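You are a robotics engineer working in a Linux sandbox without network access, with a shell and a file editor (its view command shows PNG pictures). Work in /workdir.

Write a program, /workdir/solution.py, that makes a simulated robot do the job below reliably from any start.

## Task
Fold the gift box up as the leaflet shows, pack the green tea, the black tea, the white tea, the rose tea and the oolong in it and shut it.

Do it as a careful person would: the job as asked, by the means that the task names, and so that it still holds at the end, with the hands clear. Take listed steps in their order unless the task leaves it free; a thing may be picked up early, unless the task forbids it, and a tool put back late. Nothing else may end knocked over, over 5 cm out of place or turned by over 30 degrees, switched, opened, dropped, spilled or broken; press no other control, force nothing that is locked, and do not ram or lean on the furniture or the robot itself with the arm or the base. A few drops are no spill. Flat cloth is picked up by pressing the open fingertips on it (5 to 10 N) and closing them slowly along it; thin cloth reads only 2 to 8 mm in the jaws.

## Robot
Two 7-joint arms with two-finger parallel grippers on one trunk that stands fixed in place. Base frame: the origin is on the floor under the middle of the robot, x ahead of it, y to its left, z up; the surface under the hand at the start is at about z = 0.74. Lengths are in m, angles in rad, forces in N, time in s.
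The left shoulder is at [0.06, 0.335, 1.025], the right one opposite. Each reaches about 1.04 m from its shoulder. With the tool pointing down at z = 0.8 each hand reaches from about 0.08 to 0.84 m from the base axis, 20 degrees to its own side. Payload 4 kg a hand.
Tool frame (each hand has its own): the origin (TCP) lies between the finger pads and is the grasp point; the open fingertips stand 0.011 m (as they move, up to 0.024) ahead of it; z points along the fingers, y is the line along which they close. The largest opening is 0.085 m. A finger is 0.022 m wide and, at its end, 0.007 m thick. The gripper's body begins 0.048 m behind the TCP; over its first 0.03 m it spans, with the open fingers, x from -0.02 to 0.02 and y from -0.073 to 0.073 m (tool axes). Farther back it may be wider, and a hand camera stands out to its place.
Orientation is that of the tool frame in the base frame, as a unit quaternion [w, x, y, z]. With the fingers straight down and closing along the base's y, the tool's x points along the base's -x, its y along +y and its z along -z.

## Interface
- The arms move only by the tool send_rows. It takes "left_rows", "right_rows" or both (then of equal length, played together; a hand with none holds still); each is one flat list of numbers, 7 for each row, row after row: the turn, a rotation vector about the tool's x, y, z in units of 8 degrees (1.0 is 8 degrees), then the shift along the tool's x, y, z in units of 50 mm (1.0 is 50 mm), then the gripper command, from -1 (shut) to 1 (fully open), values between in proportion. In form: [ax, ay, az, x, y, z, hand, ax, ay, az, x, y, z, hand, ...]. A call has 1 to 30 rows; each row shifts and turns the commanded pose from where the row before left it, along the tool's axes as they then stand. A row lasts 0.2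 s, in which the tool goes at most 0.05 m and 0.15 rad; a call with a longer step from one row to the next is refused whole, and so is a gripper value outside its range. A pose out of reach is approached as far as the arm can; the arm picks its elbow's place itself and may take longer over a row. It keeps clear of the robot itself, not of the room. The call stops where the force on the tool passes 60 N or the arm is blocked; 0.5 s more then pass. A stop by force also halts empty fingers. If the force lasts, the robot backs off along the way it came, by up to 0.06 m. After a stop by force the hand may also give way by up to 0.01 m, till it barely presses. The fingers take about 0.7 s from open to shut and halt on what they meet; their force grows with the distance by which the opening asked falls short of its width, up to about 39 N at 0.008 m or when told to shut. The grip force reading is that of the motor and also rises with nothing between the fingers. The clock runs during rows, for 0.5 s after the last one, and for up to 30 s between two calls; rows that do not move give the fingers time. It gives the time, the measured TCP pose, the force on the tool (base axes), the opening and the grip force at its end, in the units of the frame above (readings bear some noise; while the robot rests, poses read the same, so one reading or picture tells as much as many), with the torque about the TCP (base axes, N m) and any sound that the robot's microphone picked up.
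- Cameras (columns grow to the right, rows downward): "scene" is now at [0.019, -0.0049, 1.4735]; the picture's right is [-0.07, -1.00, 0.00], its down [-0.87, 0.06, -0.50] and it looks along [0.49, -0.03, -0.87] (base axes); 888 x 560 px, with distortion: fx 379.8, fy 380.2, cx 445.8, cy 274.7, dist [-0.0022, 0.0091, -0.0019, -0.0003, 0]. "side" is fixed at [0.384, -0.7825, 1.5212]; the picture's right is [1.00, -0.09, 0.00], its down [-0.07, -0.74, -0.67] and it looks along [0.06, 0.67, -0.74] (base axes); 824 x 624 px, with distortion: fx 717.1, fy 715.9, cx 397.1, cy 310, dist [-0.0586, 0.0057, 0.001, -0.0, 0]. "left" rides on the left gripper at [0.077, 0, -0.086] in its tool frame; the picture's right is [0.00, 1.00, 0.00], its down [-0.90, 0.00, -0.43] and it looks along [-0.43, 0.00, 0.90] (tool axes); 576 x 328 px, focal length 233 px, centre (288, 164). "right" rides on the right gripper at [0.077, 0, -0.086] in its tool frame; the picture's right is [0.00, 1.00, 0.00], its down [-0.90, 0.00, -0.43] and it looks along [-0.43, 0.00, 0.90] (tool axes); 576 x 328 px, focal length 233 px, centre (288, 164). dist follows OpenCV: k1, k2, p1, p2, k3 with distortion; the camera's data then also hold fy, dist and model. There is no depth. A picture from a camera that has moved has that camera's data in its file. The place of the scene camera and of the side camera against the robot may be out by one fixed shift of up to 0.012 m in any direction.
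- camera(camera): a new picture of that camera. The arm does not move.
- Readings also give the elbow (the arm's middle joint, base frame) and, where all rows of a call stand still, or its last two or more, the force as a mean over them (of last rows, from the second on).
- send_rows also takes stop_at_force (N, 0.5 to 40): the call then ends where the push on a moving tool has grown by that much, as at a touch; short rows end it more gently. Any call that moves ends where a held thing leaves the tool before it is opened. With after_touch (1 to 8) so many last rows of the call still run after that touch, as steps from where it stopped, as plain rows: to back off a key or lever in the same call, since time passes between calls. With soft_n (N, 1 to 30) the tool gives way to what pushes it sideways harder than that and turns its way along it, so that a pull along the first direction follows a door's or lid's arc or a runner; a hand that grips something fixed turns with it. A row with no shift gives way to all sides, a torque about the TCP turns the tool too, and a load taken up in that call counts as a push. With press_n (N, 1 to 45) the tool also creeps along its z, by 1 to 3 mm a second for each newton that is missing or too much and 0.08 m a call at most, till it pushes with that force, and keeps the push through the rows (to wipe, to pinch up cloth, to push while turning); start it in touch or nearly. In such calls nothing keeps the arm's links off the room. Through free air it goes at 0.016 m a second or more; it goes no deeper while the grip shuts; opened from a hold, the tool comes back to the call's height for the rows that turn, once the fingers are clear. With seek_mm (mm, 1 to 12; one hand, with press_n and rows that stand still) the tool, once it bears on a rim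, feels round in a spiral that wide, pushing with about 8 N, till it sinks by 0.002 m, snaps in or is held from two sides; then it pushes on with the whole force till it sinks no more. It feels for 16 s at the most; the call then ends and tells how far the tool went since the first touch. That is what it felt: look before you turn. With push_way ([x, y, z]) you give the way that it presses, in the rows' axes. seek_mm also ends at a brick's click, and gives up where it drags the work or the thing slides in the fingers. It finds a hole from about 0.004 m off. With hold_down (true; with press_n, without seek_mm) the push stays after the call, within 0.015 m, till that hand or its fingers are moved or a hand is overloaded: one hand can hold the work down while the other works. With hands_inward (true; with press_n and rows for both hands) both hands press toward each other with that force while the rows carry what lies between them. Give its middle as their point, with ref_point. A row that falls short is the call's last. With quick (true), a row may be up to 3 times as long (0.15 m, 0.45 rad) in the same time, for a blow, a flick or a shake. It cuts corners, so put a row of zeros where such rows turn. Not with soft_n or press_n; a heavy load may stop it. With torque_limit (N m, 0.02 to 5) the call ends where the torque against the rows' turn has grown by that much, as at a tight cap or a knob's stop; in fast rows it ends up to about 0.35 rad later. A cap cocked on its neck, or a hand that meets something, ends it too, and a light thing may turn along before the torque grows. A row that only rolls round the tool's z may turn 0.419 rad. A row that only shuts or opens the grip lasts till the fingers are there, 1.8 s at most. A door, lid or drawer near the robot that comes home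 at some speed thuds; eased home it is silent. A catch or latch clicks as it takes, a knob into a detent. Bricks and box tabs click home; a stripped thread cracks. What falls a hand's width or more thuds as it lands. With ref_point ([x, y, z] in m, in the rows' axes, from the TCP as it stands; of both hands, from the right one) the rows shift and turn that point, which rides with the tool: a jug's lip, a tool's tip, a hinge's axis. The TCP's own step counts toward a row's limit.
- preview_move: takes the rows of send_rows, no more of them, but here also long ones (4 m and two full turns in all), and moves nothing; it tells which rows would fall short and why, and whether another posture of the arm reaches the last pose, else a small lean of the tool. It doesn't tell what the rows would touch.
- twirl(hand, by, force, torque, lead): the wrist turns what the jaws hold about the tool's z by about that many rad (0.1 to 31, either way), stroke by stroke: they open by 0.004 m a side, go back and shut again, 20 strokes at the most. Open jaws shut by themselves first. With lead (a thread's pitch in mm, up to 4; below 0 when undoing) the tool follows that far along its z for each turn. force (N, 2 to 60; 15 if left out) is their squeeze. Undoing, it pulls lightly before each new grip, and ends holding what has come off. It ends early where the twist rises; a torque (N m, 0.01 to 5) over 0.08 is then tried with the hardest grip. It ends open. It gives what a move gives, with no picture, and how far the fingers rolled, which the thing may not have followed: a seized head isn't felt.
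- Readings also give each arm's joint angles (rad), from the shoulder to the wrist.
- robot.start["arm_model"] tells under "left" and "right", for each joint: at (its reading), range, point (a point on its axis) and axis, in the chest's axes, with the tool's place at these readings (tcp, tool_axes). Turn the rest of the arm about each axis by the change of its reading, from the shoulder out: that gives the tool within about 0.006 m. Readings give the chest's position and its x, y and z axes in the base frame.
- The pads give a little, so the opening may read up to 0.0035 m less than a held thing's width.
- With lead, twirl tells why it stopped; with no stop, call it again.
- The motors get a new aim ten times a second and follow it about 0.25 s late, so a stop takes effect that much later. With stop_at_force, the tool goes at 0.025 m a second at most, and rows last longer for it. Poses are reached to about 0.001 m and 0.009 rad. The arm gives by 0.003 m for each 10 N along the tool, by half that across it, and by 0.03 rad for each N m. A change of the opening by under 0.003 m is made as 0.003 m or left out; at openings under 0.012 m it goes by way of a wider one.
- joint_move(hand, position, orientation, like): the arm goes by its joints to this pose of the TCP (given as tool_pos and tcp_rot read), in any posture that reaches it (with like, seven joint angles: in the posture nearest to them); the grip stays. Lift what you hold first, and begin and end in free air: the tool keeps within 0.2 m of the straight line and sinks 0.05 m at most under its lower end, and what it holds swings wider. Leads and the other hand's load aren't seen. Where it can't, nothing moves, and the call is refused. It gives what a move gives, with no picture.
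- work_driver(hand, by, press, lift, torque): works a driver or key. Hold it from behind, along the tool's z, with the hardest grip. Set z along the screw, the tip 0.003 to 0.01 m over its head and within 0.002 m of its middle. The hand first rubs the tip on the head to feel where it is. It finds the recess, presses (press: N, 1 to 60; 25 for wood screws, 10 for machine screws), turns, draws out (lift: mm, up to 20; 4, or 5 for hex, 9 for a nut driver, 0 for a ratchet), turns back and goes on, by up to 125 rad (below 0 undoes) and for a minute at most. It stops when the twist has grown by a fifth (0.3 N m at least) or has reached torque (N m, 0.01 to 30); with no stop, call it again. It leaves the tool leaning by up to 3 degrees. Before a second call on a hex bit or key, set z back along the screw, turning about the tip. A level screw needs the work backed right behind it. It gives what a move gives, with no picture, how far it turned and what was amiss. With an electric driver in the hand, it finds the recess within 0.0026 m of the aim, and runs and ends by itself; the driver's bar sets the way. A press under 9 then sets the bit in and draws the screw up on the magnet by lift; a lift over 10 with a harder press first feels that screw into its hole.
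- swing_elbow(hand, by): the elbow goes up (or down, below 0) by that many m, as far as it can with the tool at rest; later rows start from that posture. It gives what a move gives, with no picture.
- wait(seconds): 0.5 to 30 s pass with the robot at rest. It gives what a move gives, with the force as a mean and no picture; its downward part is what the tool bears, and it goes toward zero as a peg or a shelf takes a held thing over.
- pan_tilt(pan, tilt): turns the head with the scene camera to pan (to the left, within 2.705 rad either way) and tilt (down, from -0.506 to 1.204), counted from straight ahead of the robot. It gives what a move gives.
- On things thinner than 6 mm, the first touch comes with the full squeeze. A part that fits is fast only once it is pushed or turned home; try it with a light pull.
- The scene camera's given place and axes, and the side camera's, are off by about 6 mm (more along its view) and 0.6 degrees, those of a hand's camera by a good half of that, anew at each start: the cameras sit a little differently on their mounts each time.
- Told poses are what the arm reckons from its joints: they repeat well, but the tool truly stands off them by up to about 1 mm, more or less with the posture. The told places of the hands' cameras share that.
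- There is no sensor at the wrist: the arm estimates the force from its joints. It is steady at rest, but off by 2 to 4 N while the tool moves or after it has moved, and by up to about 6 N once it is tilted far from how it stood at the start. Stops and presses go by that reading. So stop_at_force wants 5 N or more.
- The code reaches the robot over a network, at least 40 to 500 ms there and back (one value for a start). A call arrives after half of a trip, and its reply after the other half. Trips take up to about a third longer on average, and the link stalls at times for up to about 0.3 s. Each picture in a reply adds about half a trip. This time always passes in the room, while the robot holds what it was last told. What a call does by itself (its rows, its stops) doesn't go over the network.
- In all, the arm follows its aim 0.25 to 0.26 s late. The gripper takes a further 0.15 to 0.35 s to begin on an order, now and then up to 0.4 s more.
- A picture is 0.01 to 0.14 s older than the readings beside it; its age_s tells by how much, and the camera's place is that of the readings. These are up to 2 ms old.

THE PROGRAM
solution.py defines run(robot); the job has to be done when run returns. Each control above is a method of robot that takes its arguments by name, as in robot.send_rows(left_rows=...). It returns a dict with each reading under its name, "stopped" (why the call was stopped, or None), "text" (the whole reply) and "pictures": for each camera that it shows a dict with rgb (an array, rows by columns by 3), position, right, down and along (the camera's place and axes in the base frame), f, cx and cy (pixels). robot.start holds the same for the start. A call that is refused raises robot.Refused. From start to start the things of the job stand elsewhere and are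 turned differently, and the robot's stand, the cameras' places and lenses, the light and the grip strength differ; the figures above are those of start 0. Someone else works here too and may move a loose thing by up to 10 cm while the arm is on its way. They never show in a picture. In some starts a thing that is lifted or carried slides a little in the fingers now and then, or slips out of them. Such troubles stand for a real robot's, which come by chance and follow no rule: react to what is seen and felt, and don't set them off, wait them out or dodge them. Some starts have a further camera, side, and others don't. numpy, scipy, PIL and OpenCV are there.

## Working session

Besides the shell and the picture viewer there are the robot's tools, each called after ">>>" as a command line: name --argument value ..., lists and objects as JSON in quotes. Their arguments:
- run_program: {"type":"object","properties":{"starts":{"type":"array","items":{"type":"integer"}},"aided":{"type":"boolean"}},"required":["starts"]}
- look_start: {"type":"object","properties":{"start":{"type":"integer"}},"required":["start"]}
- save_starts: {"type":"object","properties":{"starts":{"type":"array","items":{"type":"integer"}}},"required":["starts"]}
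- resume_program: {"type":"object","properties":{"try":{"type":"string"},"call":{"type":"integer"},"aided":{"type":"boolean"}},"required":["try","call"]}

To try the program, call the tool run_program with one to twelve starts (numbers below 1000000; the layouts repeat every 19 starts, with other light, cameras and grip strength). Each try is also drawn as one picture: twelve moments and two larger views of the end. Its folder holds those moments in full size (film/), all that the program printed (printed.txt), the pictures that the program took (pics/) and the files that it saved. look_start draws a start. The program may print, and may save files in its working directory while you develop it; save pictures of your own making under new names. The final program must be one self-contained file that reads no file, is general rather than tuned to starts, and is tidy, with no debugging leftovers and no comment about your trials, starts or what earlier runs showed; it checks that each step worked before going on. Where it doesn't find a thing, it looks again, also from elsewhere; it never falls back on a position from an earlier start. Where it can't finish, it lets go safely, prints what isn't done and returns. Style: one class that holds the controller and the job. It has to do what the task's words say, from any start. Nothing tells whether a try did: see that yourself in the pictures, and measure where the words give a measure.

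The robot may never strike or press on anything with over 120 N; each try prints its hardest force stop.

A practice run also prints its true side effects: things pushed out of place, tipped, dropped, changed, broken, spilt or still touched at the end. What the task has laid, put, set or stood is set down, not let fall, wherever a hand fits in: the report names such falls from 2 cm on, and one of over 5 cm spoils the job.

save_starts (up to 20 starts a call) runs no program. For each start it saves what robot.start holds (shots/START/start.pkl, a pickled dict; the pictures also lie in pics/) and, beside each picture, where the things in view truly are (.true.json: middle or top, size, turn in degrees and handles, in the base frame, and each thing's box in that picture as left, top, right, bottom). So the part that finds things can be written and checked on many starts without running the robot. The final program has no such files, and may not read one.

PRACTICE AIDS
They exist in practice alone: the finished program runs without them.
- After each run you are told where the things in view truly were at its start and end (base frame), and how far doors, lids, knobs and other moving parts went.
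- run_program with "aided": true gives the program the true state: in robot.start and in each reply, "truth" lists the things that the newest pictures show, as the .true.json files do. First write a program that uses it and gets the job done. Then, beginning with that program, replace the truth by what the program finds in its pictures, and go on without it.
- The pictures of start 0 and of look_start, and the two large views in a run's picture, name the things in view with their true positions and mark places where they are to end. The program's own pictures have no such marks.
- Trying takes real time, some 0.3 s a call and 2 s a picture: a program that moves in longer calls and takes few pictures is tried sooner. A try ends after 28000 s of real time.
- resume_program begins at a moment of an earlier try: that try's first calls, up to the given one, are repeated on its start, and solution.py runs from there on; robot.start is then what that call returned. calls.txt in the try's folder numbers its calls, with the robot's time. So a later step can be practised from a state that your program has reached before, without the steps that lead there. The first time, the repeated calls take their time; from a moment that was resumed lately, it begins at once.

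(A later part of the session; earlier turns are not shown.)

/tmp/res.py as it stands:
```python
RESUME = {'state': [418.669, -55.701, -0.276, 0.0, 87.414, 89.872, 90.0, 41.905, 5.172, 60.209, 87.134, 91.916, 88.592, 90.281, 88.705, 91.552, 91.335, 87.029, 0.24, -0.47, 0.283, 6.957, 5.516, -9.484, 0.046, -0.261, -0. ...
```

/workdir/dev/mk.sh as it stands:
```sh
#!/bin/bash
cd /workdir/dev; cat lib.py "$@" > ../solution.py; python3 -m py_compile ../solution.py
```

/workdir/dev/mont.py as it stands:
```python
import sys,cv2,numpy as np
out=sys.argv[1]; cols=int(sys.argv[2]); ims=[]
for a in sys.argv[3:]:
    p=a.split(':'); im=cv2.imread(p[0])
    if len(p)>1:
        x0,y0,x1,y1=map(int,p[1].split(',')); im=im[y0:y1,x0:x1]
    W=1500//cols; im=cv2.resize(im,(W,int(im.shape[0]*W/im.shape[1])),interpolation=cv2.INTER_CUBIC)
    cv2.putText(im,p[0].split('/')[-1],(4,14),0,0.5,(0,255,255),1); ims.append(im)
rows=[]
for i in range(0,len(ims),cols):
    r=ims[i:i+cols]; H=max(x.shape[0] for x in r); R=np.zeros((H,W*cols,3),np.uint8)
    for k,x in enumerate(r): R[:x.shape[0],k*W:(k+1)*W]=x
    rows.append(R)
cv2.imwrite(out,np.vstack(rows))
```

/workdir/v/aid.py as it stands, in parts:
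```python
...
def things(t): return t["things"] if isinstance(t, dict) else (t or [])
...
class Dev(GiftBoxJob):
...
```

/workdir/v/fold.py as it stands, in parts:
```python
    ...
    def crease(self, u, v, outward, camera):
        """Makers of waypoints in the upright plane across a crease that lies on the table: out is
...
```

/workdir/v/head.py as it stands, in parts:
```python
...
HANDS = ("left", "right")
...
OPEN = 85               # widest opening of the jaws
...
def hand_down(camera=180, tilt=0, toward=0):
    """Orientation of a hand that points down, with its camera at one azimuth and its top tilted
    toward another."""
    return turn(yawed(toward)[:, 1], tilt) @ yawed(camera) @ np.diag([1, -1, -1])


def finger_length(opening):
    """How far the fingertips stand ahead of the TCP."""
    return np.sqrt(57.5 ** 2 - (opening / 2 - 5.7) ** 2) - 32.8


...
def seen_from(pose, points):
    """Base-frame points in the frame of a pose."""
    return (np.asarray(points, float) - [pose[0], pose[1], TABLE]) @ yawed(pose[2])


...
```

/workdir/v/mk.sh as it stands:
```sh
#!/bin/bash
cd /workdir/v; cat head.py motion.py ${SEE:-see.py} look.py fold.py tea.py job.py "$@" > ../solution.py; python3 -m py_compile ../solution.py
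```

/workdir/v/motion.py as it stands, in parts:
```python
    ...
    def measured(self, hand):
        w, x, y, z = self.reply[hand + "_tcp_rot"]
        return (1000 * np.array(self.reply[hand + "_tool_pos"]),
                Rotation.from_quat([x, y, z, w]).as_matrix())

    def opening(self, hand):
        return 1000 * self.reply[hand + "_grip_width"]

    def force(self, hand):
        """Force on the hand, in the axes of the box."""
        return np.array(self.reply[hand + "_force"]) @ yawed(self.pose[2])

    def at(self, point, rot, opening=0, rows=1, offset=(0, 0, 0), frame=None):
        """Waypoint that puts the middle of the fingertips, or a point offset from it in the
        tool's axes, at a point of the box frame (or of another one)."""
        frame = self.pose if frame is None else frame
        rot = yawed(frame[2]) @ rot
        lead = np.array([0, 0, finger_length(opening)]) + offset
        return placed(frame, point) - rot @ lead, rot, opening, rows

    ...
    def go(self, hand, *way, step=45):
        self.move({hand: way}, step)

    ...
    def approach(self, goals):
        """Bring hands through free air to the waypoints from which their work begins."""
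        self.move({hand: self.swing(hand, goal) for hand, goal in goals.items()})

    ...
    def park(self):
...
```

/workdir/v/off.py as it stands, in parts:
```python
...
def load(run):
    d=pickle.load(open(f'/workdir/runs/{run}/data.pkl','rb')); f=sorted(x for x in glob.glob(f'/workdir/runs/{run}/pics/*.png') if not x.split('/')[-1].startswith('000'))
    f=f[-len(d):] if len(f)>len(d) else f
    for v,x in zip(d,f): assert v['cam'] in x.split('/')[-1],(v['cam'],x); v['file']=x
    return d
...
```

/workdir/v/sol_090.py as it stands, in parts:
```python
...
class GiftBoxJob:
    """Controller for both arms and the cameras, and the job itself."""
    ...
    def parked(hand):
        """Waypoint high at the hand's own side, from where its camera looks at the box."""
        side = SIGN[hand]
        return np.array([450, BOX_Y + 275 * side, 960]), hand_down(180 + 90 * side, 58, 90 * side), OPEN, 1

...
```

```bash
cd /workdir && cat v/aid.py v/res.py v/ed.py && ls runs/091_start40 runs/091_start40/pics | head -80 && cat runs/091_start40/printed.txt && sed -n 240,335p runs/091_start40/calls.txt | cut -c1-200
```

```text
# ---------------------------------------------------------------- development only
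import pickle, sys
np.set_printoptions(precision=1, suppress=True, linewidth=220)
SHORT = {"front wall": "A", "wall top": "B", "inner wall": "C", "back wall": "D", "lid": "E", "flap": "F"}
def short(n): return SHORT.get(n) or "".join(w[0] for w in n.split())
def things(t): return t["things"] if isinstance(t, dict) else (t or [])
def hinge_name(n): return n[9:].replace("lid wing", "wing").replace("lid flap", "flap")
def tpose(t, k=0): return np.array([1000 * t["centre"][0], 1000 * t["centre"][1], wrapped(t["yaw"] + k)])
class Counted:
    def __init__(s, r): s._r = r; s.n = 0; s.start = r.start; s.Refused = r.Refused
    def __getattr__(s, k):
        def f(**kw):
            s.n += 1; return getattr(s._r, k)(**kw)
        return f
class Dev(GiftBoxJob):
    def __init__(s, robot):
        s.log = open("log.txt", "w"); s.data = []; s.prev = {}; s.T = {}; s.last_line = ""
        super().__init__(Counted(robot))
    def say(s, *a): print(*a, file=s.log, flush=True)
    def changes(s, truth):
        o = []
        for t in things(truth):
            if "now" in t:
                n = short(hinge_name(t["name"]))
                if abs(t["now"] - s.prev.get(n, 0)) > 1.5: o.append(f"{n}={t['now']:.0f}"); s.prev[n] = t["now"]
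            elif t["name"] == "gift box" and s.pose is not None:
                d = seen_from(s.pose, 1000 * np.array(t["centre"])); a = wrapped(t["yaw"] + 90 - s.pose[2])
                if abs(d[:2]).max() > 2.5 or abs(a) > 1.5 or d[2] > 2.5: o.append(f"box({d[0]:.0f},{d[1]:.0f},{d[2]:.0f},{a:.0f})")
            elif t["name"] in TEAS:
                p = 1000 * np.array(t["centre"])
                if np.linalg.norm(p - s.prev.setdefault(t["name"], p)) > 3 and s.pose is not None:
                    o.append(f"{t['name'][:5]}{np.round(seen_from(s.pose, p)).astype(int).tolist()}y{t['yaw']:.0f}".replace(" ", "")); s.prev[t["name"]] = p
        return " ".join(o)
    def move(s, ways, step=45):
        f = sys._getframe(1)
        while f.f_code.co_name in ("go", "move", "approach", "begin", "outer", "both"): f = f.f_back
        try: super().move(ways, step)
        finally:
            o = ""
            if s.pose is not None and f.f_code.co_name not in ("park", "view_from_above"):
                for h in ways:
                    p, R = s.measured(h); tip = seen_from(s.pose, p + R[:, 2] * finger_length(s.opening(h)))
                    o += f" |{h[0]} {np.round(tip).astype(int).tolist()} F{np.round(s.force(h)).astype(int).tolist()} w{s.opening(h):.0f} g{s.reply[h + '_grip_force']:.0f} j{np.round(s.reply[h + '_joint angles'], 1)[[2, 4, 5, 6]].tolist()}".replace(", ", ",")
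            s.say(s.robot.n, f"{s.reply['time_s']:.0f}s {f.f_code.co_name}{o}", s.changes(s.reply.get("truth")), s.reply.get("heard") or "", (s.reply["stopped"] or "")[:90],
                  *[l[:200] for l in s.reply["text"].split("\n") if "out of reach" in l])
    def take(s, cam):
        r = s.robot.camera(camera=cam); truth = things(r.get("truth")); s.T.update({t["name"]: t for t in truth})
        f = sys._getframe(1)
        while f.f_code.co_name.startswith("<"): f = f.f_back
        s.data.append(dict(n=s.robot.n, tag=f.f_code.co_name, cam=cam, pic={k: v for k, v in r["pictures"][cam].items() if k != "rgb"}, truth=truth,
                           state=None if s.pose is None else s.state(), read={k: v for k, v in s.reply.items() if k.startswith(("left", "right"))}))
        pickle.dump(s.data, open("data.pkl", "wb"))
        return s.view_of(cam, r["pictures"][cam])
    def fit_mounts(s, views):
        ok = super().fit_mounts(views)
        s.say("CAL", ok, s.pose, "err", s.pose - tpose(s.T["gift box"], 90) if "gift box" in s.T else "", s.mounts.ravel()); return ok
    def fit_box(s, views, expected):
        s.q = super().fit_box(views, expected); return s.q
    def look(s, expected):
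        s.T = {}; super().look(expected)
        A = {hinge_name(n): t["now"] for n, t in s.T.items() if "now" in t}
        line = f"LOOK {s.robot.n} {s.reply['time_s']:.0f}s q{s.q:.2f} {s.pose} " + (f"err{s.pose - tpose(s.T['gift box'], 90)} " if "gift box" in s.T else "")
        line += " ".join(f"{short(n)}={a:.0f}" + (f"/{A[n]:.0f}" if n in A and abs(A[n] - a) > 2.5 else "") for n, a in s.angle.items() if abs(a) > 2.5 or abs(A.get(n, 0)) > 2.5)
        line += "".join(f" !{n}" if n not in s.teas else f" !{n}{s.teas[n][:3] - tpose(s.T[n])}" for n in TEAS if n in s.T and (n not in s.teas or dist(s.teas[n][:2], tpose(s.T[n])[:2]) > 8))
        s.say(line); s.last_line = line
        s.say("JOINTS", *(np.round(s.reply[h + "_joint angles"], 1).tolist() for h in HANDS)) if "left_joint angles" in s.reply else None
        s.data[-1]["after"] = dict(state=s.state(), teas={k: np.array(t[:3], float) for k, t in s.teas.items()}, edge=s.table_edge, clicks=s.locked); pickle.dump(s.data, open("data.pkl", "wb"))
    def begin(s, goals):
        try: super().begin(goals)
        except LookupError: s.say("MOVED?"); raise
    def sight_tea(s, hand, name, frame):
        f = super().sight_tea(hand, name, frame)
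        if name in s.T: s.say("SIGHT", name, np.round(np.subtract(f, tpose(s.T[name])), 1))
        return f
    def search_tea(s, name):
        super().search_tea(name); t = s.teas[name]; s.say("SEARCH", name, s.in_box_frame(t), t.yaw, t.lie, round(float(t.score), 2))
    def restore(s, blob):
        s.adopt(np.array(blob["state"])); s.teas = {k: Tea(*v, "face up", 1) for k, v in blob["teas"].items()}; s.table_edge = blob["edge"]; s.locked = bool(blob["clicks"])
        s.lay_out = lambda: None; s.place[0] = np.clip(s.table_edge + 162, 412, 460)
RESUME = None
def run(robot):
    j = Dev(robot)
    if RESUME: j.restore(RESUME)
    j.run(); print(j.last_line)
    if j.is_shut() and j.T:
        j.approach({"right": j.at((-110, 0, 110), hand_down(180, 20, 180), 85)}); j.take("right")
        print({short(hinge_name(n)): round(t["now"]) for n, t in j.T.items() if "now" in t})
"""res.py RUN CALL : writes /tmp/res.py with the saved belief at that look"""
import pickle,sys
d=pickle.load(open(f'/workdir/runs/{sys.argv[1]}/data.pkl','rb')); a=[v for v in d if v['n']==int(sys.argv[2])][0]['after']
open('/tmp/res.py','w').write('RESUME = '+repr(dict(state=a['state'].round(3).tolist(),teas={k:v.round(1).tolist() for k,v in a['teas'].items()},edge=int(a['edge']),clicks=a['clicks']))+'\n')
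def sub(f,a,b,n=1):
    s=open(f).read(); assert s.count(a)>=1,(f,a); open(f,'w').write(s.replace(a,b) if n==0 else s.replace(a,b,n))
def between(f,a,b,new):
    s=open(f).read(); i=s.index(a); k=s.index(b,i) if b else len(s); open(f,'w').write(s[:i]+new+s[k:])
runs/091_start40:
calls.txt
film
film.png
pics
printed.txt
solution.py

runs/091_start40/pics:
000_left.json
000_left.png
000_right.json
000_right.png
000_scene.json
000_scene.png
000_side.json
000_side.png
006_scene.json
006_scene.png
008_left.json
008_left.png
011_left.json
011_left.png
013_right.json
013_right.png
016_right.json
016_right.png
018_scene.json
018_scene.png
019_left.json
019_left.png
020_right.json
020_right.png
021_scene.json
021_scene.png
025_right.json
025_right.png
027_right.json
027_right.png
041_right.json
041_right.png
043_right.json
043_right.png
056_left.json
056_left.png
059_left.json
059_left.png
071_scene.json
071_scene.png
072_left.json
072_left.png
073_right.json
073_right.png
076_left.json
076_left.png
077_right.json
077_right.png
084_scene.json
084_scene.png
085_left.json
085_left.png
086_right.json
086_right.png
088_left.json
088_left.png
090_right.json
090_right.png
097_scene.json
097_scene.png
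098_left.json
098_left.png
099_right.json
099_right.png
101_left.json
101_left.png
104_left.json
104_left.png
106_right.json
106_right.png
109_right.json
Stopped: could not fold the left wing in. Not done: folding the lid, packing the teas, shutting the box.
240 510.0 s send_rows
241 511.9 s send_rows
242 513.2 s send_rows
243 514.7 s send_rows
244 516.0 s send_rows
245 519.3 s send_rows
246 519.7 s camera
247 520.3 s camera
248 520.8 s camera
249 527.5 s send_rows
250 527.9 s camera
251 528.5 s camera
252 530.5 s send_rows
253 532.0 s send_rows
254 533.0 s send_rows
255 534.1 s send_rows
256 535.2 s send_rows
257 537.5 s send_rows
258 539.7 s send_rows
259 542.3 s send_rows
260 543.8 s send_rows
261 550.3 s send_rows
262 552.9 s send_rows
263 554.6 s send_rows
264 558.7 s send_rows
265 559.1 s camera
266 559.7 s camera
267 560.3 s camera
268 566.6 s send_rows
269 567.0 s camera
270 567.5 s camera
271 569.6 s send_rows
272 571.1 s send_rows
273 572.1 s send_rows
274 573.2 s send_rows
275 574.3 s send_rows
276 576.6 s send_rows
277 579.6 s send_rows
278 582.2 s send_rows
279 583.7 s send_rows
280 590.1 s send_rows
281 593.4 s send_rows
282 594.9 s send_rows
283 599.7 s send_rows
284 600.1 s camera
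285 600.7 s camera
286 601.2 s camera
287 608.4 s send_rows
288 608.8 s camera
289 609.3 s camera
290 611.5 s send_rows
291 613.0 s send_rows
292 614.1 s send_rows
293 615.2 s send_rows
294 616.3 s send_rows
295 618.5 s send_rows
296 621.6 s send_rows
297 624.1 s send_rows
298 625.6 s send_rows
299 632.1 s send_rows
300 634.6 s send_rows
301 636.2 s send_rows
302 640.3 s send_rows
303 640.7 s camera
304 641.3 s camera
305 641.8 s camera
306 646.8 s send_rows
307 647.1 s camera
308 650.7 s send_rows
309 652.5 s send_rows
310 655.4 s send_rows
311 656.4 s send_rows
312 659.8 s send_rows
313 660.2 s camera
314 660.8 s camera
315 661.4 s camera
316 667.2 s send_rows
317 667.6 s camera
318 668.1 s camera
319 670.2 s send_rows
320 671.6 s send_rows
321 672.7 s send_rows
322 673.8 s send_rows
323 674.9 s send_rows
324 677.1 s send_rows
325 680.2 s send_rows
326 682.8 s send_rows
327 684.2 s send_rows
328 690.7 s send_rows
329 693.4 s send_rows
330 695.2 s send_rows
331 699.2 s send_rows
332 699.6 s camera
333 700.2 s camera
334 700.8 s camera
335 705.0 s send_rows
```

```bash
cd /workdir && cat > solution.py <<'EOF'
import numpy as np
def show(tag, r):
    print(tag, {k: r[k] for k in r if k.startswith(("left_", "right_")) and "elbow" not in k})
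    t = r.get("truth")
    t = t["things"] if isinstance(t, dict) else (t or [])
    for x in t:
        if x["name"] == "gift box": print("  box", x["centre"], x["yaw"])
        elif "now" in x: print("  ", x["name"], x["now"], end=";")
    print()
def run(robot):
    show("start", robot.start)
    for c in ("scene", "left", "right", "side"):
        try: r = robot.camera(camera=c)
        except Exception as e: print(e)
    show("cam", robot.camera(camera="scene"))
EOF
python3 dev/mont.py /tmp/m.png 2 runs/091_start40/pics/265_scene.png runs/091_start40/pics/266_left.png runs/091_start40/pics/284_scene.png runs/091_start40/pics/285_left.png runs/091_start40/pics/269_right.png runs/091_start40/pics/270_left.png
```

```text
[ WARN:0@0.006] global loadsave.cpp:275 findDecoder imread_('runs/091_start40/pics/265_scene.png'): can't open/read file: check file path/integrity
Traceback (most recent call last):
  File "/workdir/dev/mont.py", line 7, in <module>
    W=1500//cols; im=cv2.resize(im,(W,int(im.shape[0]*W/im.shape[1])),interpolation=cv2.INTER_CUBIC)
                                          ^^^^^^^^
AttributeError: 'NoneType' object has no attribute 'shape'
```

View /tmp/m.png

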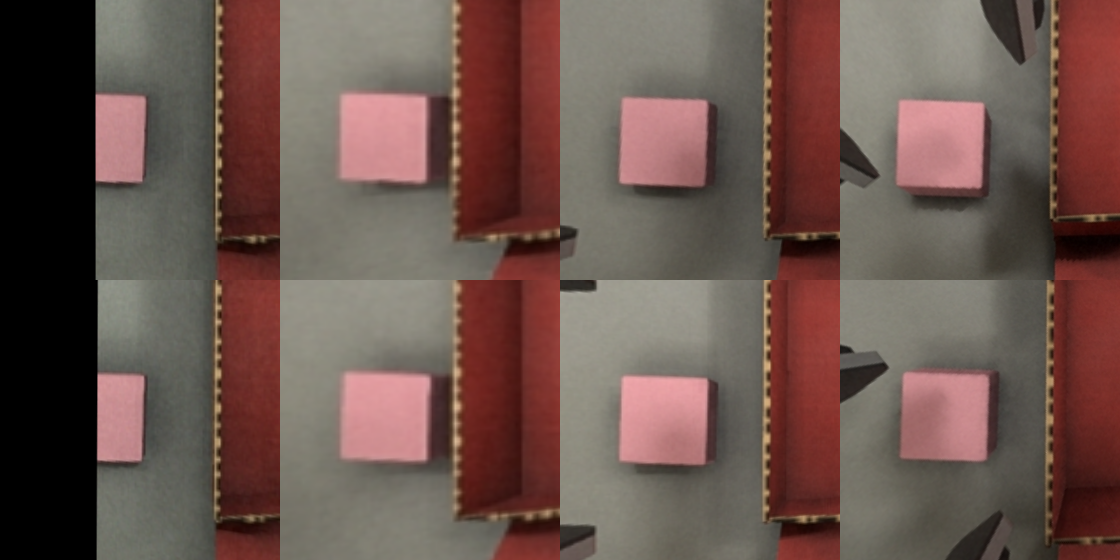

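>>> resume_program --try "091_start40" --call 276 --aided true

```text
start 40: the program ran to its end; ended at 580 s after 5 calls; force stops 0; side effects: gb box lid is still touched; gb box left dust is still touched; gb box right dust is still touched; picture: runs/092_start40/film.png
truly, at the start (base frame, m): gift box middle [0.479, 0.016, 0.741], turned -94.0 degrees; green tea middle [0.466, 0.309, 0.748], turned 33.0 degrees; gift box inside top [0.481, 0.016, 0.743], turned -94.0 degrees; black tea middle [0.361, 0.317, 0.748], turned -75.0 degrees; white tea middle [0.653, 0.175, 0.748], turned -148.0 degrees; rose tea middle [0.448, -0.171, 0.748], turned 175.0 degrees; oolong middle [0.514, -0.195, 0.748], turned -10.0 degrees; gift box right back ear middle [0.573, -0.104, 0.741], turned to 0.0 degrees (shut 90.0, open 0.0); gift box right side middle [0.471, -0.097, 0.741], turned to 0.0 degrees (shut 90.0, open 0.0); gift box right front ear middle [0.366, -0.089, 0.741], turned to -0.0 degrees (shut 90.0, open 0.0); gift box right lid wing middle [0.675, -0.102, 0.741], turned to 0.0 degrees (shut 90.0, open 0.0); gift box back wall middle [0.582, 0.008, 0.741], turned to -0.0 degrees (shut 90.0, open 0.0); gift box lid middle [0.68, 0.001, 0.741], turned to 0.0 degrees (shut 90.0, open 0.0); gift box front wall middle [0.376, 0.024, 0.741], turned to -0.0 degrees (shut 90.0, open 0.0); gift box left side middle [0.488, 0.129, 0.741], turned to 0.0 degrees (shut 90.0, open 0.0); gift box wall top middle [0.351, 0.026, 0.741], turned to -0.0 degrees (shut 90.0, open 0.0)
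truly, at the end (base frame, m): gift box middle [0.448, -0.051, 0.742], turned -90.0 degrees; green tea middle [0.466, 0.309, 0.748], turned 33.0 degrees; gift box inside top [0.45, -0.051, 0.743], turned -90.0 degrees; black tea middle [0.361, 0.317, 0.748], turned -75.0 degrees; white tea middle [0.647, 0.227, 0.748], turned -148.0 degrees; rose tea middle [0.421, -0.27, 0.748], turned 175.0 degrees; oolong middle [0.511, -0.27, 0.748], turned -11.0 degrees; gift box lid middle [0.649, -0.052, 0.741], turned to 0.1 degrees (shut 90.0, open 0.0); gift box left lid wing middle [0.653, 0.051, 0.741], turned to 0.0 degrees (shut 90.0, open 0.0); gift box right lid wing middle [0.652, -0.14, 0.758], turned to 87.9 degrees (shut 90.0, open 0.0); gift box lid flap middle [0.743, -0.053, 0.741], turned to 0.1 degrees (shut 90.0, open 0.0); gift box back wall middle [0.551, -0.052, 0.741], turned to -0.1 degrees (shut 90.0, open 0.0); gift box left back ear middle [0.526, 0.016, 0.763], turned to 92.7 degrees (shut 90.0, open 0.0); gift box right back ear middle [0.525, -0.119, 0.763], turned to 93.2 degrees (shut 90.0, open 0.0); gift box left side middle [0.449, 0.041, 0.763], turned to 88.7 degrees (shut 90.0, open 0.0); gift box right side middle [0.448, -0.143, 0.763], turned to 88.7 degrees (shut 90.0, open 0.0)
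truly, parts that move: gift box right back ear turns from 90 (shut) to 0 (open) degrees: 0 at the start, -49.2 to 163.7 on the way, 93.2 at the end; gift box right side turns from 90 (shut) to 0 (open) degrees: 0 at the start, 0 to 152 on the way, 88.7 at the end; gift box right front ear turns from 90 (shut) to 0 (open) degrees: -0 at the start, -49.3 to 168 on the way, 89.5 at the end; gift box right lid wing turns from 90 (shut) to 0 (open) degrees: 0 at the start, 0 to 152.7 on the way, 87.9 at the end; gift box back wall turns from 90 (shut) to 0 (open) degrees: -0 at the start, -0.1 to -0 on the way, -0.1 at the end; gift box lid turns from 90 (shut) to 0 (open) degrees: 0 at the start, 0 to 0.1 on the way, 0.1 at the end; gift box front wall turns from 90 (shut) to 0 (open) degrees: -0 at the start, -0 to 90.8 on the way, 89.4 at the end; gift box left side turns from 90 (shut) to 0 (open) degrees: 0 at the start, 0 to 146.7 on the way, 88.7 at the end
start {'left_tool_pos': [0.6595, 0.0091, 0.7565], 'left_tcp_rot': [0.003, 0.004, 0.999, -0.041], 'left_force': [1.6, 0.8, 5.0], 'left_ft_torque': [0.04, 0.36, -0.07], 'left_grip_width': 0.0852, 'left_grip_force': 0.5, 'left_joint angles': [0.211, 1.264, -0.782, 0.848, 0.726, 1.197, 2.368], 'right_tool_pos': [0.6591, -0.0885, 0.7644], 'right_tcp_rot': [0.006, 0.004, 0.971, 0.24], 'right_force': [-0.5, -6.8, 39.5], 'right_ft_torque': [-0.54, 0.27, 0.37], 'right_grip_width': 0.0, 'right_grip_force': 15.4, 'right_joint angles': [-0.323, 1.518, -1.477, 1.203, 1.164, 1.131, 2.342]}
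  box [0.448, -0.051, 0.742] -90.0
   gift box lid 0.1;   gift box left lid wing 0.0;   gift box right lid wing 87.9;   gift box lid flap 0.1;   gift box back wall -0.1;   gift box left back ear 92.7;   gift box right back ear 93.2;   gift box left side 88.7;   gift box right side 88.7;
cam {}
  box [0.448, -0.051, 0.742] -90.0
   gift box lid 0.1;   gift box left lid wing 0.0;   gift box right lid wing 87.9;   gift box lid flap 0.1;   gift box back wall -0.1;   gift box left back ear 92.7;   gift box right back ear 93.2;   gift box left side 88.7;   gift box right side 88.7;
```

```bash
cd /workdir && cat > /tmp/probe.py <<'EOF'

def run(robot):
    j = Dev(robot)
    j.pose = np.array([448, -51, 0.0])
    def rep(tag):
        p, R = j.measured("left"); o = j.opening("left")
        s = np.sign(R[1, 1])
        pad = p + R[:, 2] * finger_length(o) + s * R[:, 1] * o / 2
        a, Ra, _ = j.aim["left"]
        apad = a + Ra[:, 2] * finger_length(85) + s * Ra[:, 1] * 85 / 2
        w = [t["now"] for t in things(j.reply.get("truth")) if t["name"] == "gift box left lid wing"]
        print(tag, "pad", seen_from(j.pose, pad), "aim", seen_from(j.pose, apad), "F", j.force("left"), "Fr", j.force("right"), w, np.round(np.degrees(np.arcsin(R[:2, 2])), 2))
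    rep("start")
    p, R, _ = j.aim["left"]
    for dy, dz, rows in ((0, -50, 2), (0, -55, 2), (0, -58, 2), (0, -60, 2), (0, -62, 2), (0, -62, 3), (-3, -62, 1), (-6, -62, 1), (-9, -62, 1), (-12, -62, 1), (-18, -62, 1), (-24, -62, 1)):
        j.go("left", (p + (0, dy, dz), R, 85, rows), step=30); rep(f"{dy} {dz}")
    robot.camera(camera="side"); robot.camera(camera="left")
EOF
v/mk.sh aid.py /tmp/probe.py; ls runs/091_start40/pics | grep -E '^(2[6-9]|3)' | grep png | tr '\n' ' '
```

```text
283_scene.png 284_left.png 285_right.png 287_left.png 288_right.png 303_scene.png 304_left.png 305_right.png 307_right.png 308_left.png 323_scene.png 324_left.png 325_right.png 327_right.png 328_left.png 343_scene.png 344_left.png 345_right.png 347_right.png 353_scene.png 354_left.png 355_right.png 357_right.png 358_left.png 373_scene.png 374_left.png 375_right.png 
```

>>> resume_program --try "091_start40" --call 275 --aided true

```text
start 40: the program ran to its end; ended at 591 s after 14 calls; force stops 0; side effects: gb box lid is still touched; gb box left dust is still touched; gb box right dust is still touched; picture: runs/093_start40/film.png
truly, at the start (base frame, m): gift box middle [0.479, 0.016, 0.741], turned -94.0 degrees; green tea middle [0.466, 0.309, 0.748], turned 33.0 degrees; gift box inside top [0.481, 0.016, 0.743], turned -94.0 degrees; black tea middle [0.361, 0.317, 0.748], turned -75.0 degrees; white tea middle [0.653, 0.175, 0.748], turned -148.0 degrees; rose tea middle [0.448, -0.171, 0.748], turned 175.0 degrees; oolong middle [0.514, -0.195, 0.748], turned -10.0 degrees; gift box right back ear middle [0.573, -0.104, 0.741], turned to 0.0 degrees (shut 90.0, open 0.0); gift box right side middle [0.471, -0.097, 0.741], turned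 to 0.0 degrees (shut 90.0, open 0.0); gift box right front ear middle [0.366, -0.089, 0.741], turned to -0.0 degrees (shut 90.0, open 0.0); gift box right lid wing middle [0.675, -0.102, 0.741], turned to 0.0 degrees (shut 90.0, open 0.0); gift box back wall middle [0.582, 0.008, 0.741], turned to -0.0 degrees (shut 90.0, open 0.0); gift box lid middle [0.68, 0.001, 0.741], turned to 0.0 degrees (shut 90.0, open 0.0); gift box front wall middle [0.376, 0.024, 0.741], turned to -0.0 degrees (shut 90.0, open 0.0); gift box left side middle [0.488, 0.129, 0.741], turned to 0.0 degrees (shut 90.0, open 0.0); gift box wall top middle [0.351, 0.026, 0.741], turned to -0.0 degrees (shut 90.0, open 0.0)
truly, at the end (base frame, m): gift box middle [0.448, -0.051, 0.742], turned -90.0 degrees; green tea middle [0.466, 0.309, 0.748], turned 33.0 degrees; gift box inside top [0.45, -0.051, 0.743], turned -90.0 degrees; black tea middle [0.361, 0.317, 0.748], turned -75.0 degrees; white tea middle [0.647, 0.227, 0.748], turned -148.0 degrees; rose tea middle [0.421, -0.27, 0.748], turned 175.0 degrees; oolong middle [0.511, -0.27, 0.748], turned -11.0 degrees; gift box lid middle [0.65, -0.052, 0.741], turned to 0.1 degrees (shut 90.0, open 0.0); gift box left lid wing middle [0.653, 0.051, 0.741], turned to 0.0 degrees (shut 90.0, open 0.0); gift box right lid wing middle [0.652, -0.14, 0.758], turned to 87.9 degrees (shut 90.0, open 0.0); gift box lid flap middle [0.743, -0.053, 0.741], turned to 0.1 degrees (shut 90.0, open 0.0); gift box back wall middle [0.552, -0.052, 0.741], turned to -0.1 degrees (shut 90.0, open 0.0); gift box left back ear middle [0.526, 0.016, 0.763], turned to 92.7 degrees (shut 90.0, open 0.0); gift box right back ear middle [0.525, -0.119, 0.763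], turned to 93.2 degrees (shut 90.0, open 0.0); gift box left side middle [0.449, 0.041, 0.763], turned to 88.7 degrees (shut 90.0, open 0.0); gift box right side middle [0.448, -0.143, 0.763], turned to 88.7 degrees (shut 90.0, open 0.0)
truly, parts that move: gift box right back ear turns from 90 (shut) to 0 (open) degrees: 0 at the start, -49.2 to 163.7 on the way, 93.2 at the end; gift box right side turns from 90 (shut) to 0 (open) degrees: 0 at the start, 0 to 152 on the way, 88.7 at the end; gift box right front ear turns from 90 (shut) to 0 (open) degrees: -0 at the start, -49.3 to 168 on the way, 89.5 at the end; gift box right lid wing turns from 90 (shut) to 0 (open) degrees: 0 at the start, 0 to 152.7 on the way, 87.9 at the end; gift box back wall turns from 90 (shut) to 0 (open) degrees: -0 at the start, -0.1 to -0 on the way, -0.1 at the end; gift box lid turns from 90 (shut) to 0 (open) degrees: 0 at the start, 0 to 0.1 on the way, 0.1 at the end; gift box front wall turns from 90 (shut) to 0 (open) degrees: -0 at the start, -0 to 90.8 on the way, 89.4 at the end; gift box left side turns from 90 (shut) to 0 (open) degrees: 0 at the start, 0 to 146.7 on the way, 88.7 at the end
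start pad [211.6 125.1  63.3] aim [211.6 125.   63.2] F [ 0.7 -0.3  1.8] Fr [-0.3 -7.  39.6] [0.1] [ 0.3 -5. ]
0 -50 pad [212.  125.9  12.5] aim [211.6 125.   13.2] F [-0.2  0.   1.2] Fr [-0.5 -6.9 39.2] [0.1] [ 0.3 -5. ]
0 -55 pad [212.2 125.9   7.5] aim [211.6 125.    8.2] F [ 1.3 -0.6  1.3] Fr [-0.5 -6.8 39.5] [0.1] [ 0.3 -4.9]
0 -58 pad [212.1 125.5   4.7] aim [211.6 125.    5.2] F [ 1.4 -0.5  0.8] Fr [-0.6 -6.8 39.4] [0.1] [ 0.3 -5. ]
0 -60 pad [212.1 125.3   2.1] aim [211.6 125.    3.2] F [ 0.1 -0.2  2.2] Fr [-0.7 -6.9 39.5] [0.1] [ 0.3 -5. ]
0 -62 pad [212.5 125.   -0.1] aim [211.6 125.    1.2] F [ 0.2 -0.2  0.5] Fr [-0.5 -6.9 39.6] [0.1] [ 0.3 -5. ]
0 -62 pad [212.5 125.    0. ] aim [211.6 125.    1.2] F [ 0.4 -0.3  0.7] Fr [-0.8 -6.8 39.4] [0.1] [ 0.3 -5. ]
-3 -62 pad [212.5 122.1  -0.2] aim [211.6 122.    1.2] F [ 0.5 -0.2  1.5] Fr [-0.5 -6.8 39.4] [0.1] [ 0.3 -4.9]
-6 -62 pad [212.5 119.4   0.3] aim [211.6 119.    1.2] F [ 0.  -0.6  2. ] Fr [-0.9 -6.9 39.6] [0.0] [ 0.3 -4.9]
-9 -62 pad [212.5 118.8  -0.1] aim [211.6 116.    1.2] F [-0.3  2.6  2.8] Fr [-0.7 -6.8 39.2] [0.0] [ 0.3 -4.7]
-12 -62 pad [212.1 113.6   1.7] aim [211.6 113.    1.2] F [-0.6 -0.6  6. ] Fr [-0.5 -7.1 39.6] [-0.0] [ 0.3 -4.8]
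-18 -62 pad [212.9 108.    1.7] aim [211.6 107.    1.2] F [0.6 0.7 6.5] Fr [-0.6 -6.8 39.3] [-0.0] [ 0.4 -4.7]
-24 -62 pad [212.8 101.8   1.6] aim [211.6 101.    1.2] F [0.2 0.9 6.8] Fr [-0.4 -6.8 39.2] [0.0] [ 0.3 -4.6]
```

```bash
cd /workdir && cat > /tmp/drift.py <<'EOF'
import json, glob, sys, numpy as np
sys.path.insert(0, '/workdir/v')
import importlib.util
sp = importlib.util.spec_from_file_location('s', '/workdir/v/sol_090.py'); s = importlib.util.module_from_spec(sp); sp.loader.exec_module(s)
np.set_printoptions(precision=1, suppress=True, linewidth=200)
from scipy.spatial.transform import Rotation
for run in sys.argv[1:]:
    print(run)
    for hand in s.HANDS:
        p, R, _, _ = s.GiftBoxJob.parked(hand)
        out = []
        for f in sorted(glob.glob(f'/workdir/runs/{run}/pics/*_{hand}.json')):
            d = json.load(open(f))
            c = 1000 * np.array(d['position'])
            e = c - (p + R @ (77, 0, -86))
            if np.linalg.norm(e) < 25: out.append(f"{f.split('/')[-1][:3]}:{e}")
        print(' ', hand, ' '.join(out[:6] + out[6::4]))
EOF
python3 /tmp/drift.py 091_start40 091_start32 091_start36 091_start38 091_start39 091_start41 089_start26 089_start15; head -12 runs/091_start40/calls.txt; cat runs/091_start40/pics/019_left.json
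```

```text
091_start40
  left 019:[-0.8  0.5 -0.3] 072:[-0.1  0.6  0.6] 085:[-0.8  0.7  0.7] 098:[-0.9  1.2  1.2] 112:[-0.9  0.5  1.5] 134:[-1.1 -0.1  2. ] 153:[-1.7  0.1  0.7] 242:[-2.1 -1.2  1. ] 344:[-1.1 -1.4  0.5]
  right 020:[-0.4  0.5 -0.3] 073:[-0.2 -0.3  0.5] 086:[-0.5 -0.8  0.5] 099:[ 0.5 -1.3  0.7] 113:[-0.5 -0.9  1.1] 135:[ 0.9 -0.7  0. ] 154:[ 0.8 -0.2  1. ] 243:[-0.6  0.6  1.1] 345:[0.  0.2 1.6]
091_start32
  left 017:[-0.1  0.2 -0.2] 053:[-0.1 -0.  -0.1] 067:[0.  0.8 0.2] 082:[-0.6  0.5  0.1] 104:[0.  0.1 1.4] 124:[ 0.5 -0.   0.8] 148:[-0.4  0.4  0. ] 261:[ 0.  -1.1  0.4] 324:[-0.6 -0.3  0.6] 385:[ 0.2 -1.3  2. ]
  right 018:[ 1.   1.5 -0.6] 054:[ 0.1  1.  -0.4] 068:[-0.5  0.7  0.6] 083:[-0.5  1.9  1. ] 105:[-0.4  2.   0.5] 125:[0.2 1.7 0.3] 149:[0.6 1.3 0.5] 262:[ 0.2  1.2 -0.8] 325:[ 1.1  0.4 -0.6] 386:[ 1.3  0.2 -0.8]
091_start36
  left 017:[-0.7  0.2  0.4] 083:[-0.8  0.5  0.9] 097:[-0.3  0.7  0.9] 110:[-0.7  0.8  1.5] 124:[-0.9  0.2  1.4] 145:[-1.1  0.7  2. ] 164:[-1.4  0.8  1.4] 278:[ 0.3 -0.7  1.3] 348:[ 0.1 -0.3  1.2] 402:[-0.3 -1.2  2. ] 462:[-0.7 -1.6  2.4]
  right 018:[ 0.3 -0.9 -0.8] 084:[-0.7 -1.4  0. ] 098:[-0.1 -1.6 -0.2] 111:[-0.1 -1.2  0.6] 125:[-0.9 -0.1  0.7] 146:[-1.1 -0.9  0.3] 165:[-0.4 -0.5  0.2] 279:[ 0.7 -1.2 -0.8] 349:[ 1.9 -0.9  0. ] 403:[ 2.2 -1.7 -0.3] 463:[ 1.2 -1.4  0.7]
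091_start38
  left 017:[-0.5  0.2  0.1] 038:[0.5 0.1 0.6] 052:[-0.3  0.4  0.3] 067:[ 0.  -0.2  0.8] 090:[ 0.7 -0.2  1.1] 111:[-0.2 -0.9  0.6] 136:[ 0.5 -0.1 -1.1] 247:[ 0.1  0.6 -0.8] 310:[ 1.2  1.6 -0.3] 364:[0.6 1.4 0.7]
  right 018:[-0.6  0.2  0.2] 039:[-0.7  0.1  0.1] 053:[-0.2  0.   0.2] 068:[-0.1  0.5  0.7] 091:[-0.5  0.5 -0.2] 112:[-0.6  0.6 -0.3] 137:[-0.4  1.2 -0.8] 248:[ 0.4  1.8 -1.9] 311:[-0.2  1.5 -0.1] 365:[ 0.   1.4 -1. ]
091_start39
  left 019:[0.8 0.6 0.2] 040:[0.8 0.6 0.2] 054:[0.5 0.6 0.3] 069:[-0.1  0.7  0. ] 091:[-0.2  0.8  0.3] 111:[ 0.8 -0.2 -0.8] 135:[ 0.8 -0.3 -0.7] 247:[-1.1 -2.  -0.4] 309:[ 0.4 -1.7  0.4] 363:[-0.9 -0.9  0.8]
  right 020:[ 0.8  1.4 -0.1] 041:[ 0.6 -0.2 -0.1] 055:[-0.7  0.8  0.4] 070:[-0.4  0.4  0.5] 092:[ 0.4  0.3 -0.4] 112:[-0.3  1.   0.7] 136:[-0.5  1.1  0.4] 248:[ 1.5 -0.3 -1.9] 310:[ 3.1 -0.7 -1.4] 364:[ 2.7 -1.4 -1.5]
091_start41
  left 017:[-1.2  0.6 -0.2] 068:[-0.7  1.   0.2] 082:[-0.5  1.2  0.9] 096:[-1.2  1.2  0.9] 119:[-0.9  0.6  1.6] 139:[0.  1.4 0.3] 162:[ 0.5  1.2 -0.1] 274:[0.5 0.3 0.3] 340:[ 1.   0.1 -0.3] 394:[0.9 0.3 0.5] 465:[-0.1  1.2  0.8]
  right 018:[ 0.7  0.4 -0.4] 069:[ 0.3 -0.6 -0.6] 083:[ 0.1 -1.4 -0.3] 097:[ 0.7 -0.7  0.1] 120:[ 0.9 -0.1 -0.3] 140:[0.  0.1 0.5] 163:[-0.1 -0.2  0.6] 275:[ 1.7 -0.3 -1.7] 341:[ 2.1 -0.7 -0.5] 395:[ 1.7 -0.3 -0.7] 466:[ 1.1 -1.3  0.8]
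089_start26
  left 019:[-0.7  1.   0.1] 056:[-0.4  0.6  0.1] 070:[-1.3  1.6  0.6] 085:[-0.9  1.8  0.5] 107:[-0.4  1.2  1.3] 127:[0.4 0.9 0.2] 151:[-0.4  1.4 -0.9] 263:[ 0.6 -0.4 -1. ] 326:[ 0.5  0.2 -0.5] 387:[ 1.1 -0.2  0.3]
  right 020:[-0.2  2.3 -0.5] 057:[ 0.3  1.3 -0.1] 071:[-0.3  0.2 -0.3] 086:[-0.6  0.9 -0.5] 108:[ 0.4  1.  -1. ] 128:[-0.2  0.8 -1.5] 152:[-1.   1.  -1.1] 264:[ 0.6 -0.1 -1.4] 327:[-0.1  0.  -1. ] 388:[ 0.  -0.5  0.1]
089_start15
  left 018:[-0.4 -0.6  0.5] 083:[-0.7 -0.4  0.8] 096:[ 0.4 -0.1  0.5] 109:[0.  0.4 0.4] 123:[-0.5  0.1  0.8] 142:[-0.3 -1.   1.1] 161:[ 0.3 -1.   0.7] 276:[-1.2  0.3 -1.8] 343:[-0.8 -0.4 -0.8] 397:[-0.6  0.1 -0.7] 468:[-0.5 -0.7 -1.8]
  right 019:[-0.6 -0.1 -1.2] 084:[-0.6 -1.3 -0.4] 097:[-1.2 -1.4  0.3] 110:[-1.3 -0.8  0.8] 124:[-1.   0.9  0.7] 143:[-1.3  0.   0. ] 162:[-1.8  0.9  1.3] 277:[-1.2 -1.6 -2.6] 344:[-0.6 -2.  -1.6] 398:[ 0.3 -2.  -2.1] 469:[ 0.8 -1.9 -0.9]
1 13.5 s joint_move
2 17.6 s send_rows
3 19.2 s pan_tilt
4 19.6 s camera
5 23.4 s send_rows
6 23.8 s camera
7 28.1 s send_rows
8 28.4 s camera
9 32.0 s send_rows
10 32.4 s camera
11 36.7 s send_rows
12 37.1 s camera
{"position": [0.4492, 0.2526, 1.0706], "right": [-1.0, -0.0018, -0.0063], "down": [0.0018, 0.8429, -0.5381], "along": [0.0062, -0.538, -0.8429], "f": 232.6, "cx": 288.0, "cy": 164.0, "age_s": 0.036}
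```

```bash
cd /workdir
cat > /tmp/probe.py <<'EOF'

def run(robot):
    j = Dev(robot)
    j.pose = np.array([448, -51, 0.0])
    def rep(tag):
        o = tag
        for h in HANDS:
            p, R = j.measured(h); a, Ra, _ = j.aim[h]
            o += f" {h[0]} {np.round(p - a, 1)} {np.round(10 * Rotation.from_matrix(R @ Ra.T).as_rotvec(degrees=True), 0)}"
        print(o)
    j.park(); rep("park")
    for k in range(6):
        c = j.crease(212, 86.6, 90, 180)
        j.approach({"left": c.pad(41, 100, 5), "right": j.at((212, -45, 110), hand_down(180, 28, -90))}); rep("work")
        for i in range(4):
            j.go("left", *(c.pad(41 - 3.3 * n, 100 - 2.1 * n, 5 + 2.3 * n) for n in (1, 2, 3, 2, 0)))
        rep("jigl")
        j.park(); rep("park")
    print(j.reply["text"])
EOF
v/mk.sh aid.py /tmp/probe.py
```

```text
(no output)
```

>>> run_program --starts '[2]'

```text
start 2: the program ran to its end; ended at 99 s after 43 calls; force stops 0; side effects: none; picture: runs/094_start2/film.png
truly, at the start (base frame, m): gift box middle [0.479, 0.016, 0.741], turned -94.0 degrees; green tea middle [0.466, 0.309, 0.748], turned 33.0 degrees; gift box inside top [0.481, 0.016, 0.743], turned -94.0 degrees; black tea middle [0.361, 0.317, 0.748], turned -75.0 degrees; white tea middle [0.653, 0.175, 0.748], turned -148.0 degrees; rose tea middle [0.448, -0.171, 0.748], turned 175.0 degrees; oolong middle [0.514, -0.195, 0.748], turned -10.0 degrees; gift box right side middle [0.471, -0.097, 0.741], turned to 0.0 degrees (shut 90.0, open 0.0); gift box right back ear middle [0.573, -0.104, 0.741], turned to 0.0 degrees (shut 90.0, open 0.0); gift box right front ear middle [0.366, -0.089, 0.741], turned to -0.0 degrees (shut 90.0, open 0.0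); gift box right lid wing middle [0.675, -0.102, 0.741], turned to 0.0 degrees (shut 90.0, open 0.0); gift box left side middle [0.488, 0.129, 0.741], turned to 0.0 degrees (shut 90.0, open 0.0); gift box left front ear middle [0.383, 0.137, 0.741], turned to -0.0 degrees (shut 90.0, open 0.0); gift box back wall middle [0.582, 0.008, 0.741], turned to -0.0 degrees (shut 90.0, open 0.0); gift box left back ear middle [0.59, 0.121, 0.741], turned to 0.0 degrees (shut 90.0, open 0.0); gift box front wall middle [0.376, 0.024, 0.741], turned to -0.0 degrees (shut 90.0, open 0.0)
truly, at the end (base frame, m): gift box middle [0.479, 0.016, 0.741], turned -94.0 degrees; green tea middle [0.466, 0.309, 0.748], turned 33.0 degrees; gift box inside top [0.481, 0.016, 0.743], turned -94.0 degrees; black tea middle [0.361, 0.317, 0.748], turned -75.0 degrees; white tea middle [0.653, 0.175, 0.748], turned -148.0 degrees; rose tea middle [0.448, -0.171, 0.748], turned 175.0 degrees; oolong middle [0.514, -0.195, 0.748], turned -10.0 degrees; gift box left side middle [0.488, 0.129, 0.741], turned to 0.0 degrees (shut 90.0, open 0.0); gift box left front ear middle [0.383, 0.137, 0.741], turned to -0.0 degrees (shut 90.0, open 0.0); gift box left back ear middle [0.59, 0.121, 0.741], turned to 0.0 degrees (shut 90.0, open 0.0); gift box front wall middle [0.376, 0.024, 0.741], turned to -0.0 degrees (shut 90.0, open 0.0); gift box wall top middle [0.351, 0.026, 0.741], turned to -0.0 degrees (shut 90.0, open 0.0); gift box inner wall middle [0.327, 0.027, 0.741], turned to -0.0 degrees (shut 90.0, open 0.0); gift box right side middle [0.471, -0.097, 0.741], turned to 0.0 degrees (shut 90.0, open 0.0); gift box back wall middle [0.582, 0.008, 0.741], turned to -0.0 degrees (shut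 90.0, open 0.0); gift box right front ear middle [0.366, -0.089, 0.741], turned to -0.0 degrees (shut 90.0, open 0.0)
truly, parts that move: gift box right side turns from 90 (shut) to 0 (open) degrees: 0 at the start, 0 to 0 on the way, 0 at the end; gift box right back ear turns from 90 (shut) to 0 (open) degrees: 0 at the start, 0 to 0 on the way, 0 at the end; gift box right front ear turns from 90 (shut) to 0 (open) degrees: -0 at the start, -0 to -0 on the way, -0 at the end; gift box right lid wing turns from 90 (shut) to 0 (open) degrees: 0 at the start, 0 to 0 on the way, 0 at the end; gift box left side turns from 90 (shut) to 0 (open) degrees: 0 at the start, 0 to 0 on the way, 0 at the end; gift box left front ear turns from 90 (shut) to 0 (open) degrees: -0 at the start, -0 to -0 on the way, -0 at the end; gift box back wall turns from 90 (shut) to 0 (open) degrees: -0 at the start, -0 to -0 on the way, -0 at the end; gift box left back ear turns from 90 (shut) to 0 (open) degrees: 0 at the start, 0 to 0 on the way, 0 at the end
park l [-0.5  0.3 -0.4] [-1.  1. -2.] r [ 0.5 -0.3  0. ] [ 1.  1. -1.]
work l [ 0.3  1.1 -0.4] [1. 2. 3.] r [-0.3  1.  -0.3] [-1. -1.  2.]
jigl l [-0.2  1.3  0.1] [-4. -0.  0.] r [-0.2  1.  -0.3] [-1. -1.  2.]
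park l [-0.8  0.3 -0.5] [1. 0. 1.] r [0.3 0.4 0.2] [-2. -1.  1.]
work l [-0.4  0.3 -0.6] [-2.  1.  2.] r [ 0.1  0.2 -0.2] [ 0. -1.  2.]
jigl l [-0.6  0.6 -0.6] [-2.  1.  2.] r [ 0.1  0.5 -0.3] [ 0. -1.  2.]
park l [-0.8  0.6  0.3] [ 0. -2.  2.] r [0.1 0.4 0.5] [-0. -0.  3.]
work l [-0.1  0.4 -0.8] [-0.  2. -2.] r [-0.6  0.4  0. ] [-1.  1. -2.]
jigl l [-0.7  1.  -0.3] [-3.  2. -0.] r [-0.5  0.8 -0.1] [-1.  1. -1.]
park l [-0.6  0.8 -0.7] [-1.  0.  3.] r [0.3 0.4 0.2] [-2. -0.  2.]
work l [-1.1  0.9 -1.4] [-0. -0. -1.] r [-0.4  1.1  0.4] [1. 2. 1.]
jigl l [-0.8  2.  -0.7] [-3. -0.  0.] r [-0.3  1.   0.4] [1. 2. 1.]
park l [-1.9  1.4 -1. ] [-1. -3. -0.] r [0.5 0.4 0.3] [ 1. -0.  2.]
work l [-0.8  1.9 -2.3] [-0.  2.  1.] r [-0.6  1.2  0. ] [-1.  2.  1.]
jigl l [-0.8  1.9 -1.3] [-2. -2.  2.] r [-0.5  1.1 -0.1] [-1.  2.  1.]
park l [-1.8  1.2 -1.5] [ 1. -1.  4.] r [0.2 0.9 0. ] [0. 2. 0.]
work l [-1.2  1.4 -1.1] [-2. -1. -1.] r [-0.5  0.3 -0.1] [1. 2. 2.]
jigl l [-1.1  1.3 -1.7] [-3.  2. -0.] r [-0.4  0.4 -0.3] [1. 2. 2.]
park l [-1.9  2.  -1.6] [-0. -0.  3.] r [0.3 0.3 0.3] [1. 1. 0.]
time_s: 99.0
left_tool_pos: [0.4481, 0.222, 0.9584]
left_tcp_rot: [0.342, 0.62, -0.617, 0.344]
left_force: [0.3, 3.3, -3.1]
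left_ft_torque: [-0.44, 0.23, 0.18]
left_grip_width: 0.0851
left_grip_force: 0.1
left_joint angles: [-1.007, 0.845, -0.995, 1.908, -0.408, 0.909, 1.998]
left_elbow: [0.2191, 0.5972, 1.3082]
right_tool_pos: [0.4503, -0.3297, 0.9603]
right_tcp_rot: [-0.344, 0.618, 0.618, 0.343]
right_force: [-0.2, -0.5, -0.6]
right_ft_torque: [-0.2, 0.0, 0.22]
right_grip_width: 0.0851
right_grip_force: 0.1
right_joint angles: [-1.052, 0.81, -0.749, 1.723, -0.429, 1.237, 2.175]
right_elbow: [0.2031, -0.596, 1.318]
left joints allow a turn about the tool's z of: [2.618, -5.76]
right joints allow a turn about the tool's z of: [5.934, -2.443]
chest position: [0.0002, -0.0001, 1.0248]
chest axes: [[1.0, 0.0, 0.0], [0.0, 1.0, 0.0], [0.0, 0.0, 1.0]]
head pan, tilt: [0.417, 0.878]
```

```bash
cd /workdir && cat > /tmp/probe.py <<'EOF'

class Rounded(Dev):
    digits = 3
    def plan(self, hand, way, step):
        place, rot, _ = self.aim[hand]
        rows = []
        for goal, goal_rot, opening, least in way:
            spin = Rotation.from_matrix(rot.T @ goal_rot).as_rotvec(degrees=True)
            count = int(np.ceil(max(least, np.linalg.norm(goal - place) / step, np.linalg.norm(spin) / 7.9) - 0.01))
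            for left in range(count, 0, -1):
                spin = np.round(Rotation.from_matrix(rot.T @ goal_rot).as_rotvec(degrees=True) / left / 8, self.digits)
                shift = np.round((goal - place) @ rot / left / 50, self.digits)
                place = place + rot @ shift * 50
                rot = rot @ Rotation.from_rotvec(spin * 8, degrees=True).as_matrix()
                rows.append(([*spin, *shift, 2 * opening / OPEN - 1], (place, rot, opening)))
        return rows

def run(robot):
    j = Rounded(robot)
    j.pose = np.array([448, -51, 0.0])
    def rep(tag):
        o = tag
        for h in HANDS:
            p, R = j.measured(h); a, Ra, _ = j.aim[h]
            o += f" {h[0]} {np.round(p - a, 1)} {np.round(10 * Rotation.from_matrix(R @ Ra.T).as_rotvec(degrees=True), 0)}"
        print(o)
    j.park(); rep("park")
    for k in range(16):
        j.digits = 3 if k < 8 else 2
        c = j.crease(212, 86.6, 90, 180)
        j.approach({"left": c.pad(41, 100, 5), "right": j.at((212, -45, 110), hand_down(180, 28, -90))})
        for i in range(4):
            j.go("left", *(c.pad(41 - 3.3 * n, 100 - 2.1 * n, 5 + 2.3 * n) for n in (1, 2, 3, 2, 0)))
        j.park(); rep(f"park{j.digits}")
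EOF
v/mk.sh aid.py /tmp/probe.py
```

```text
(no output)
```

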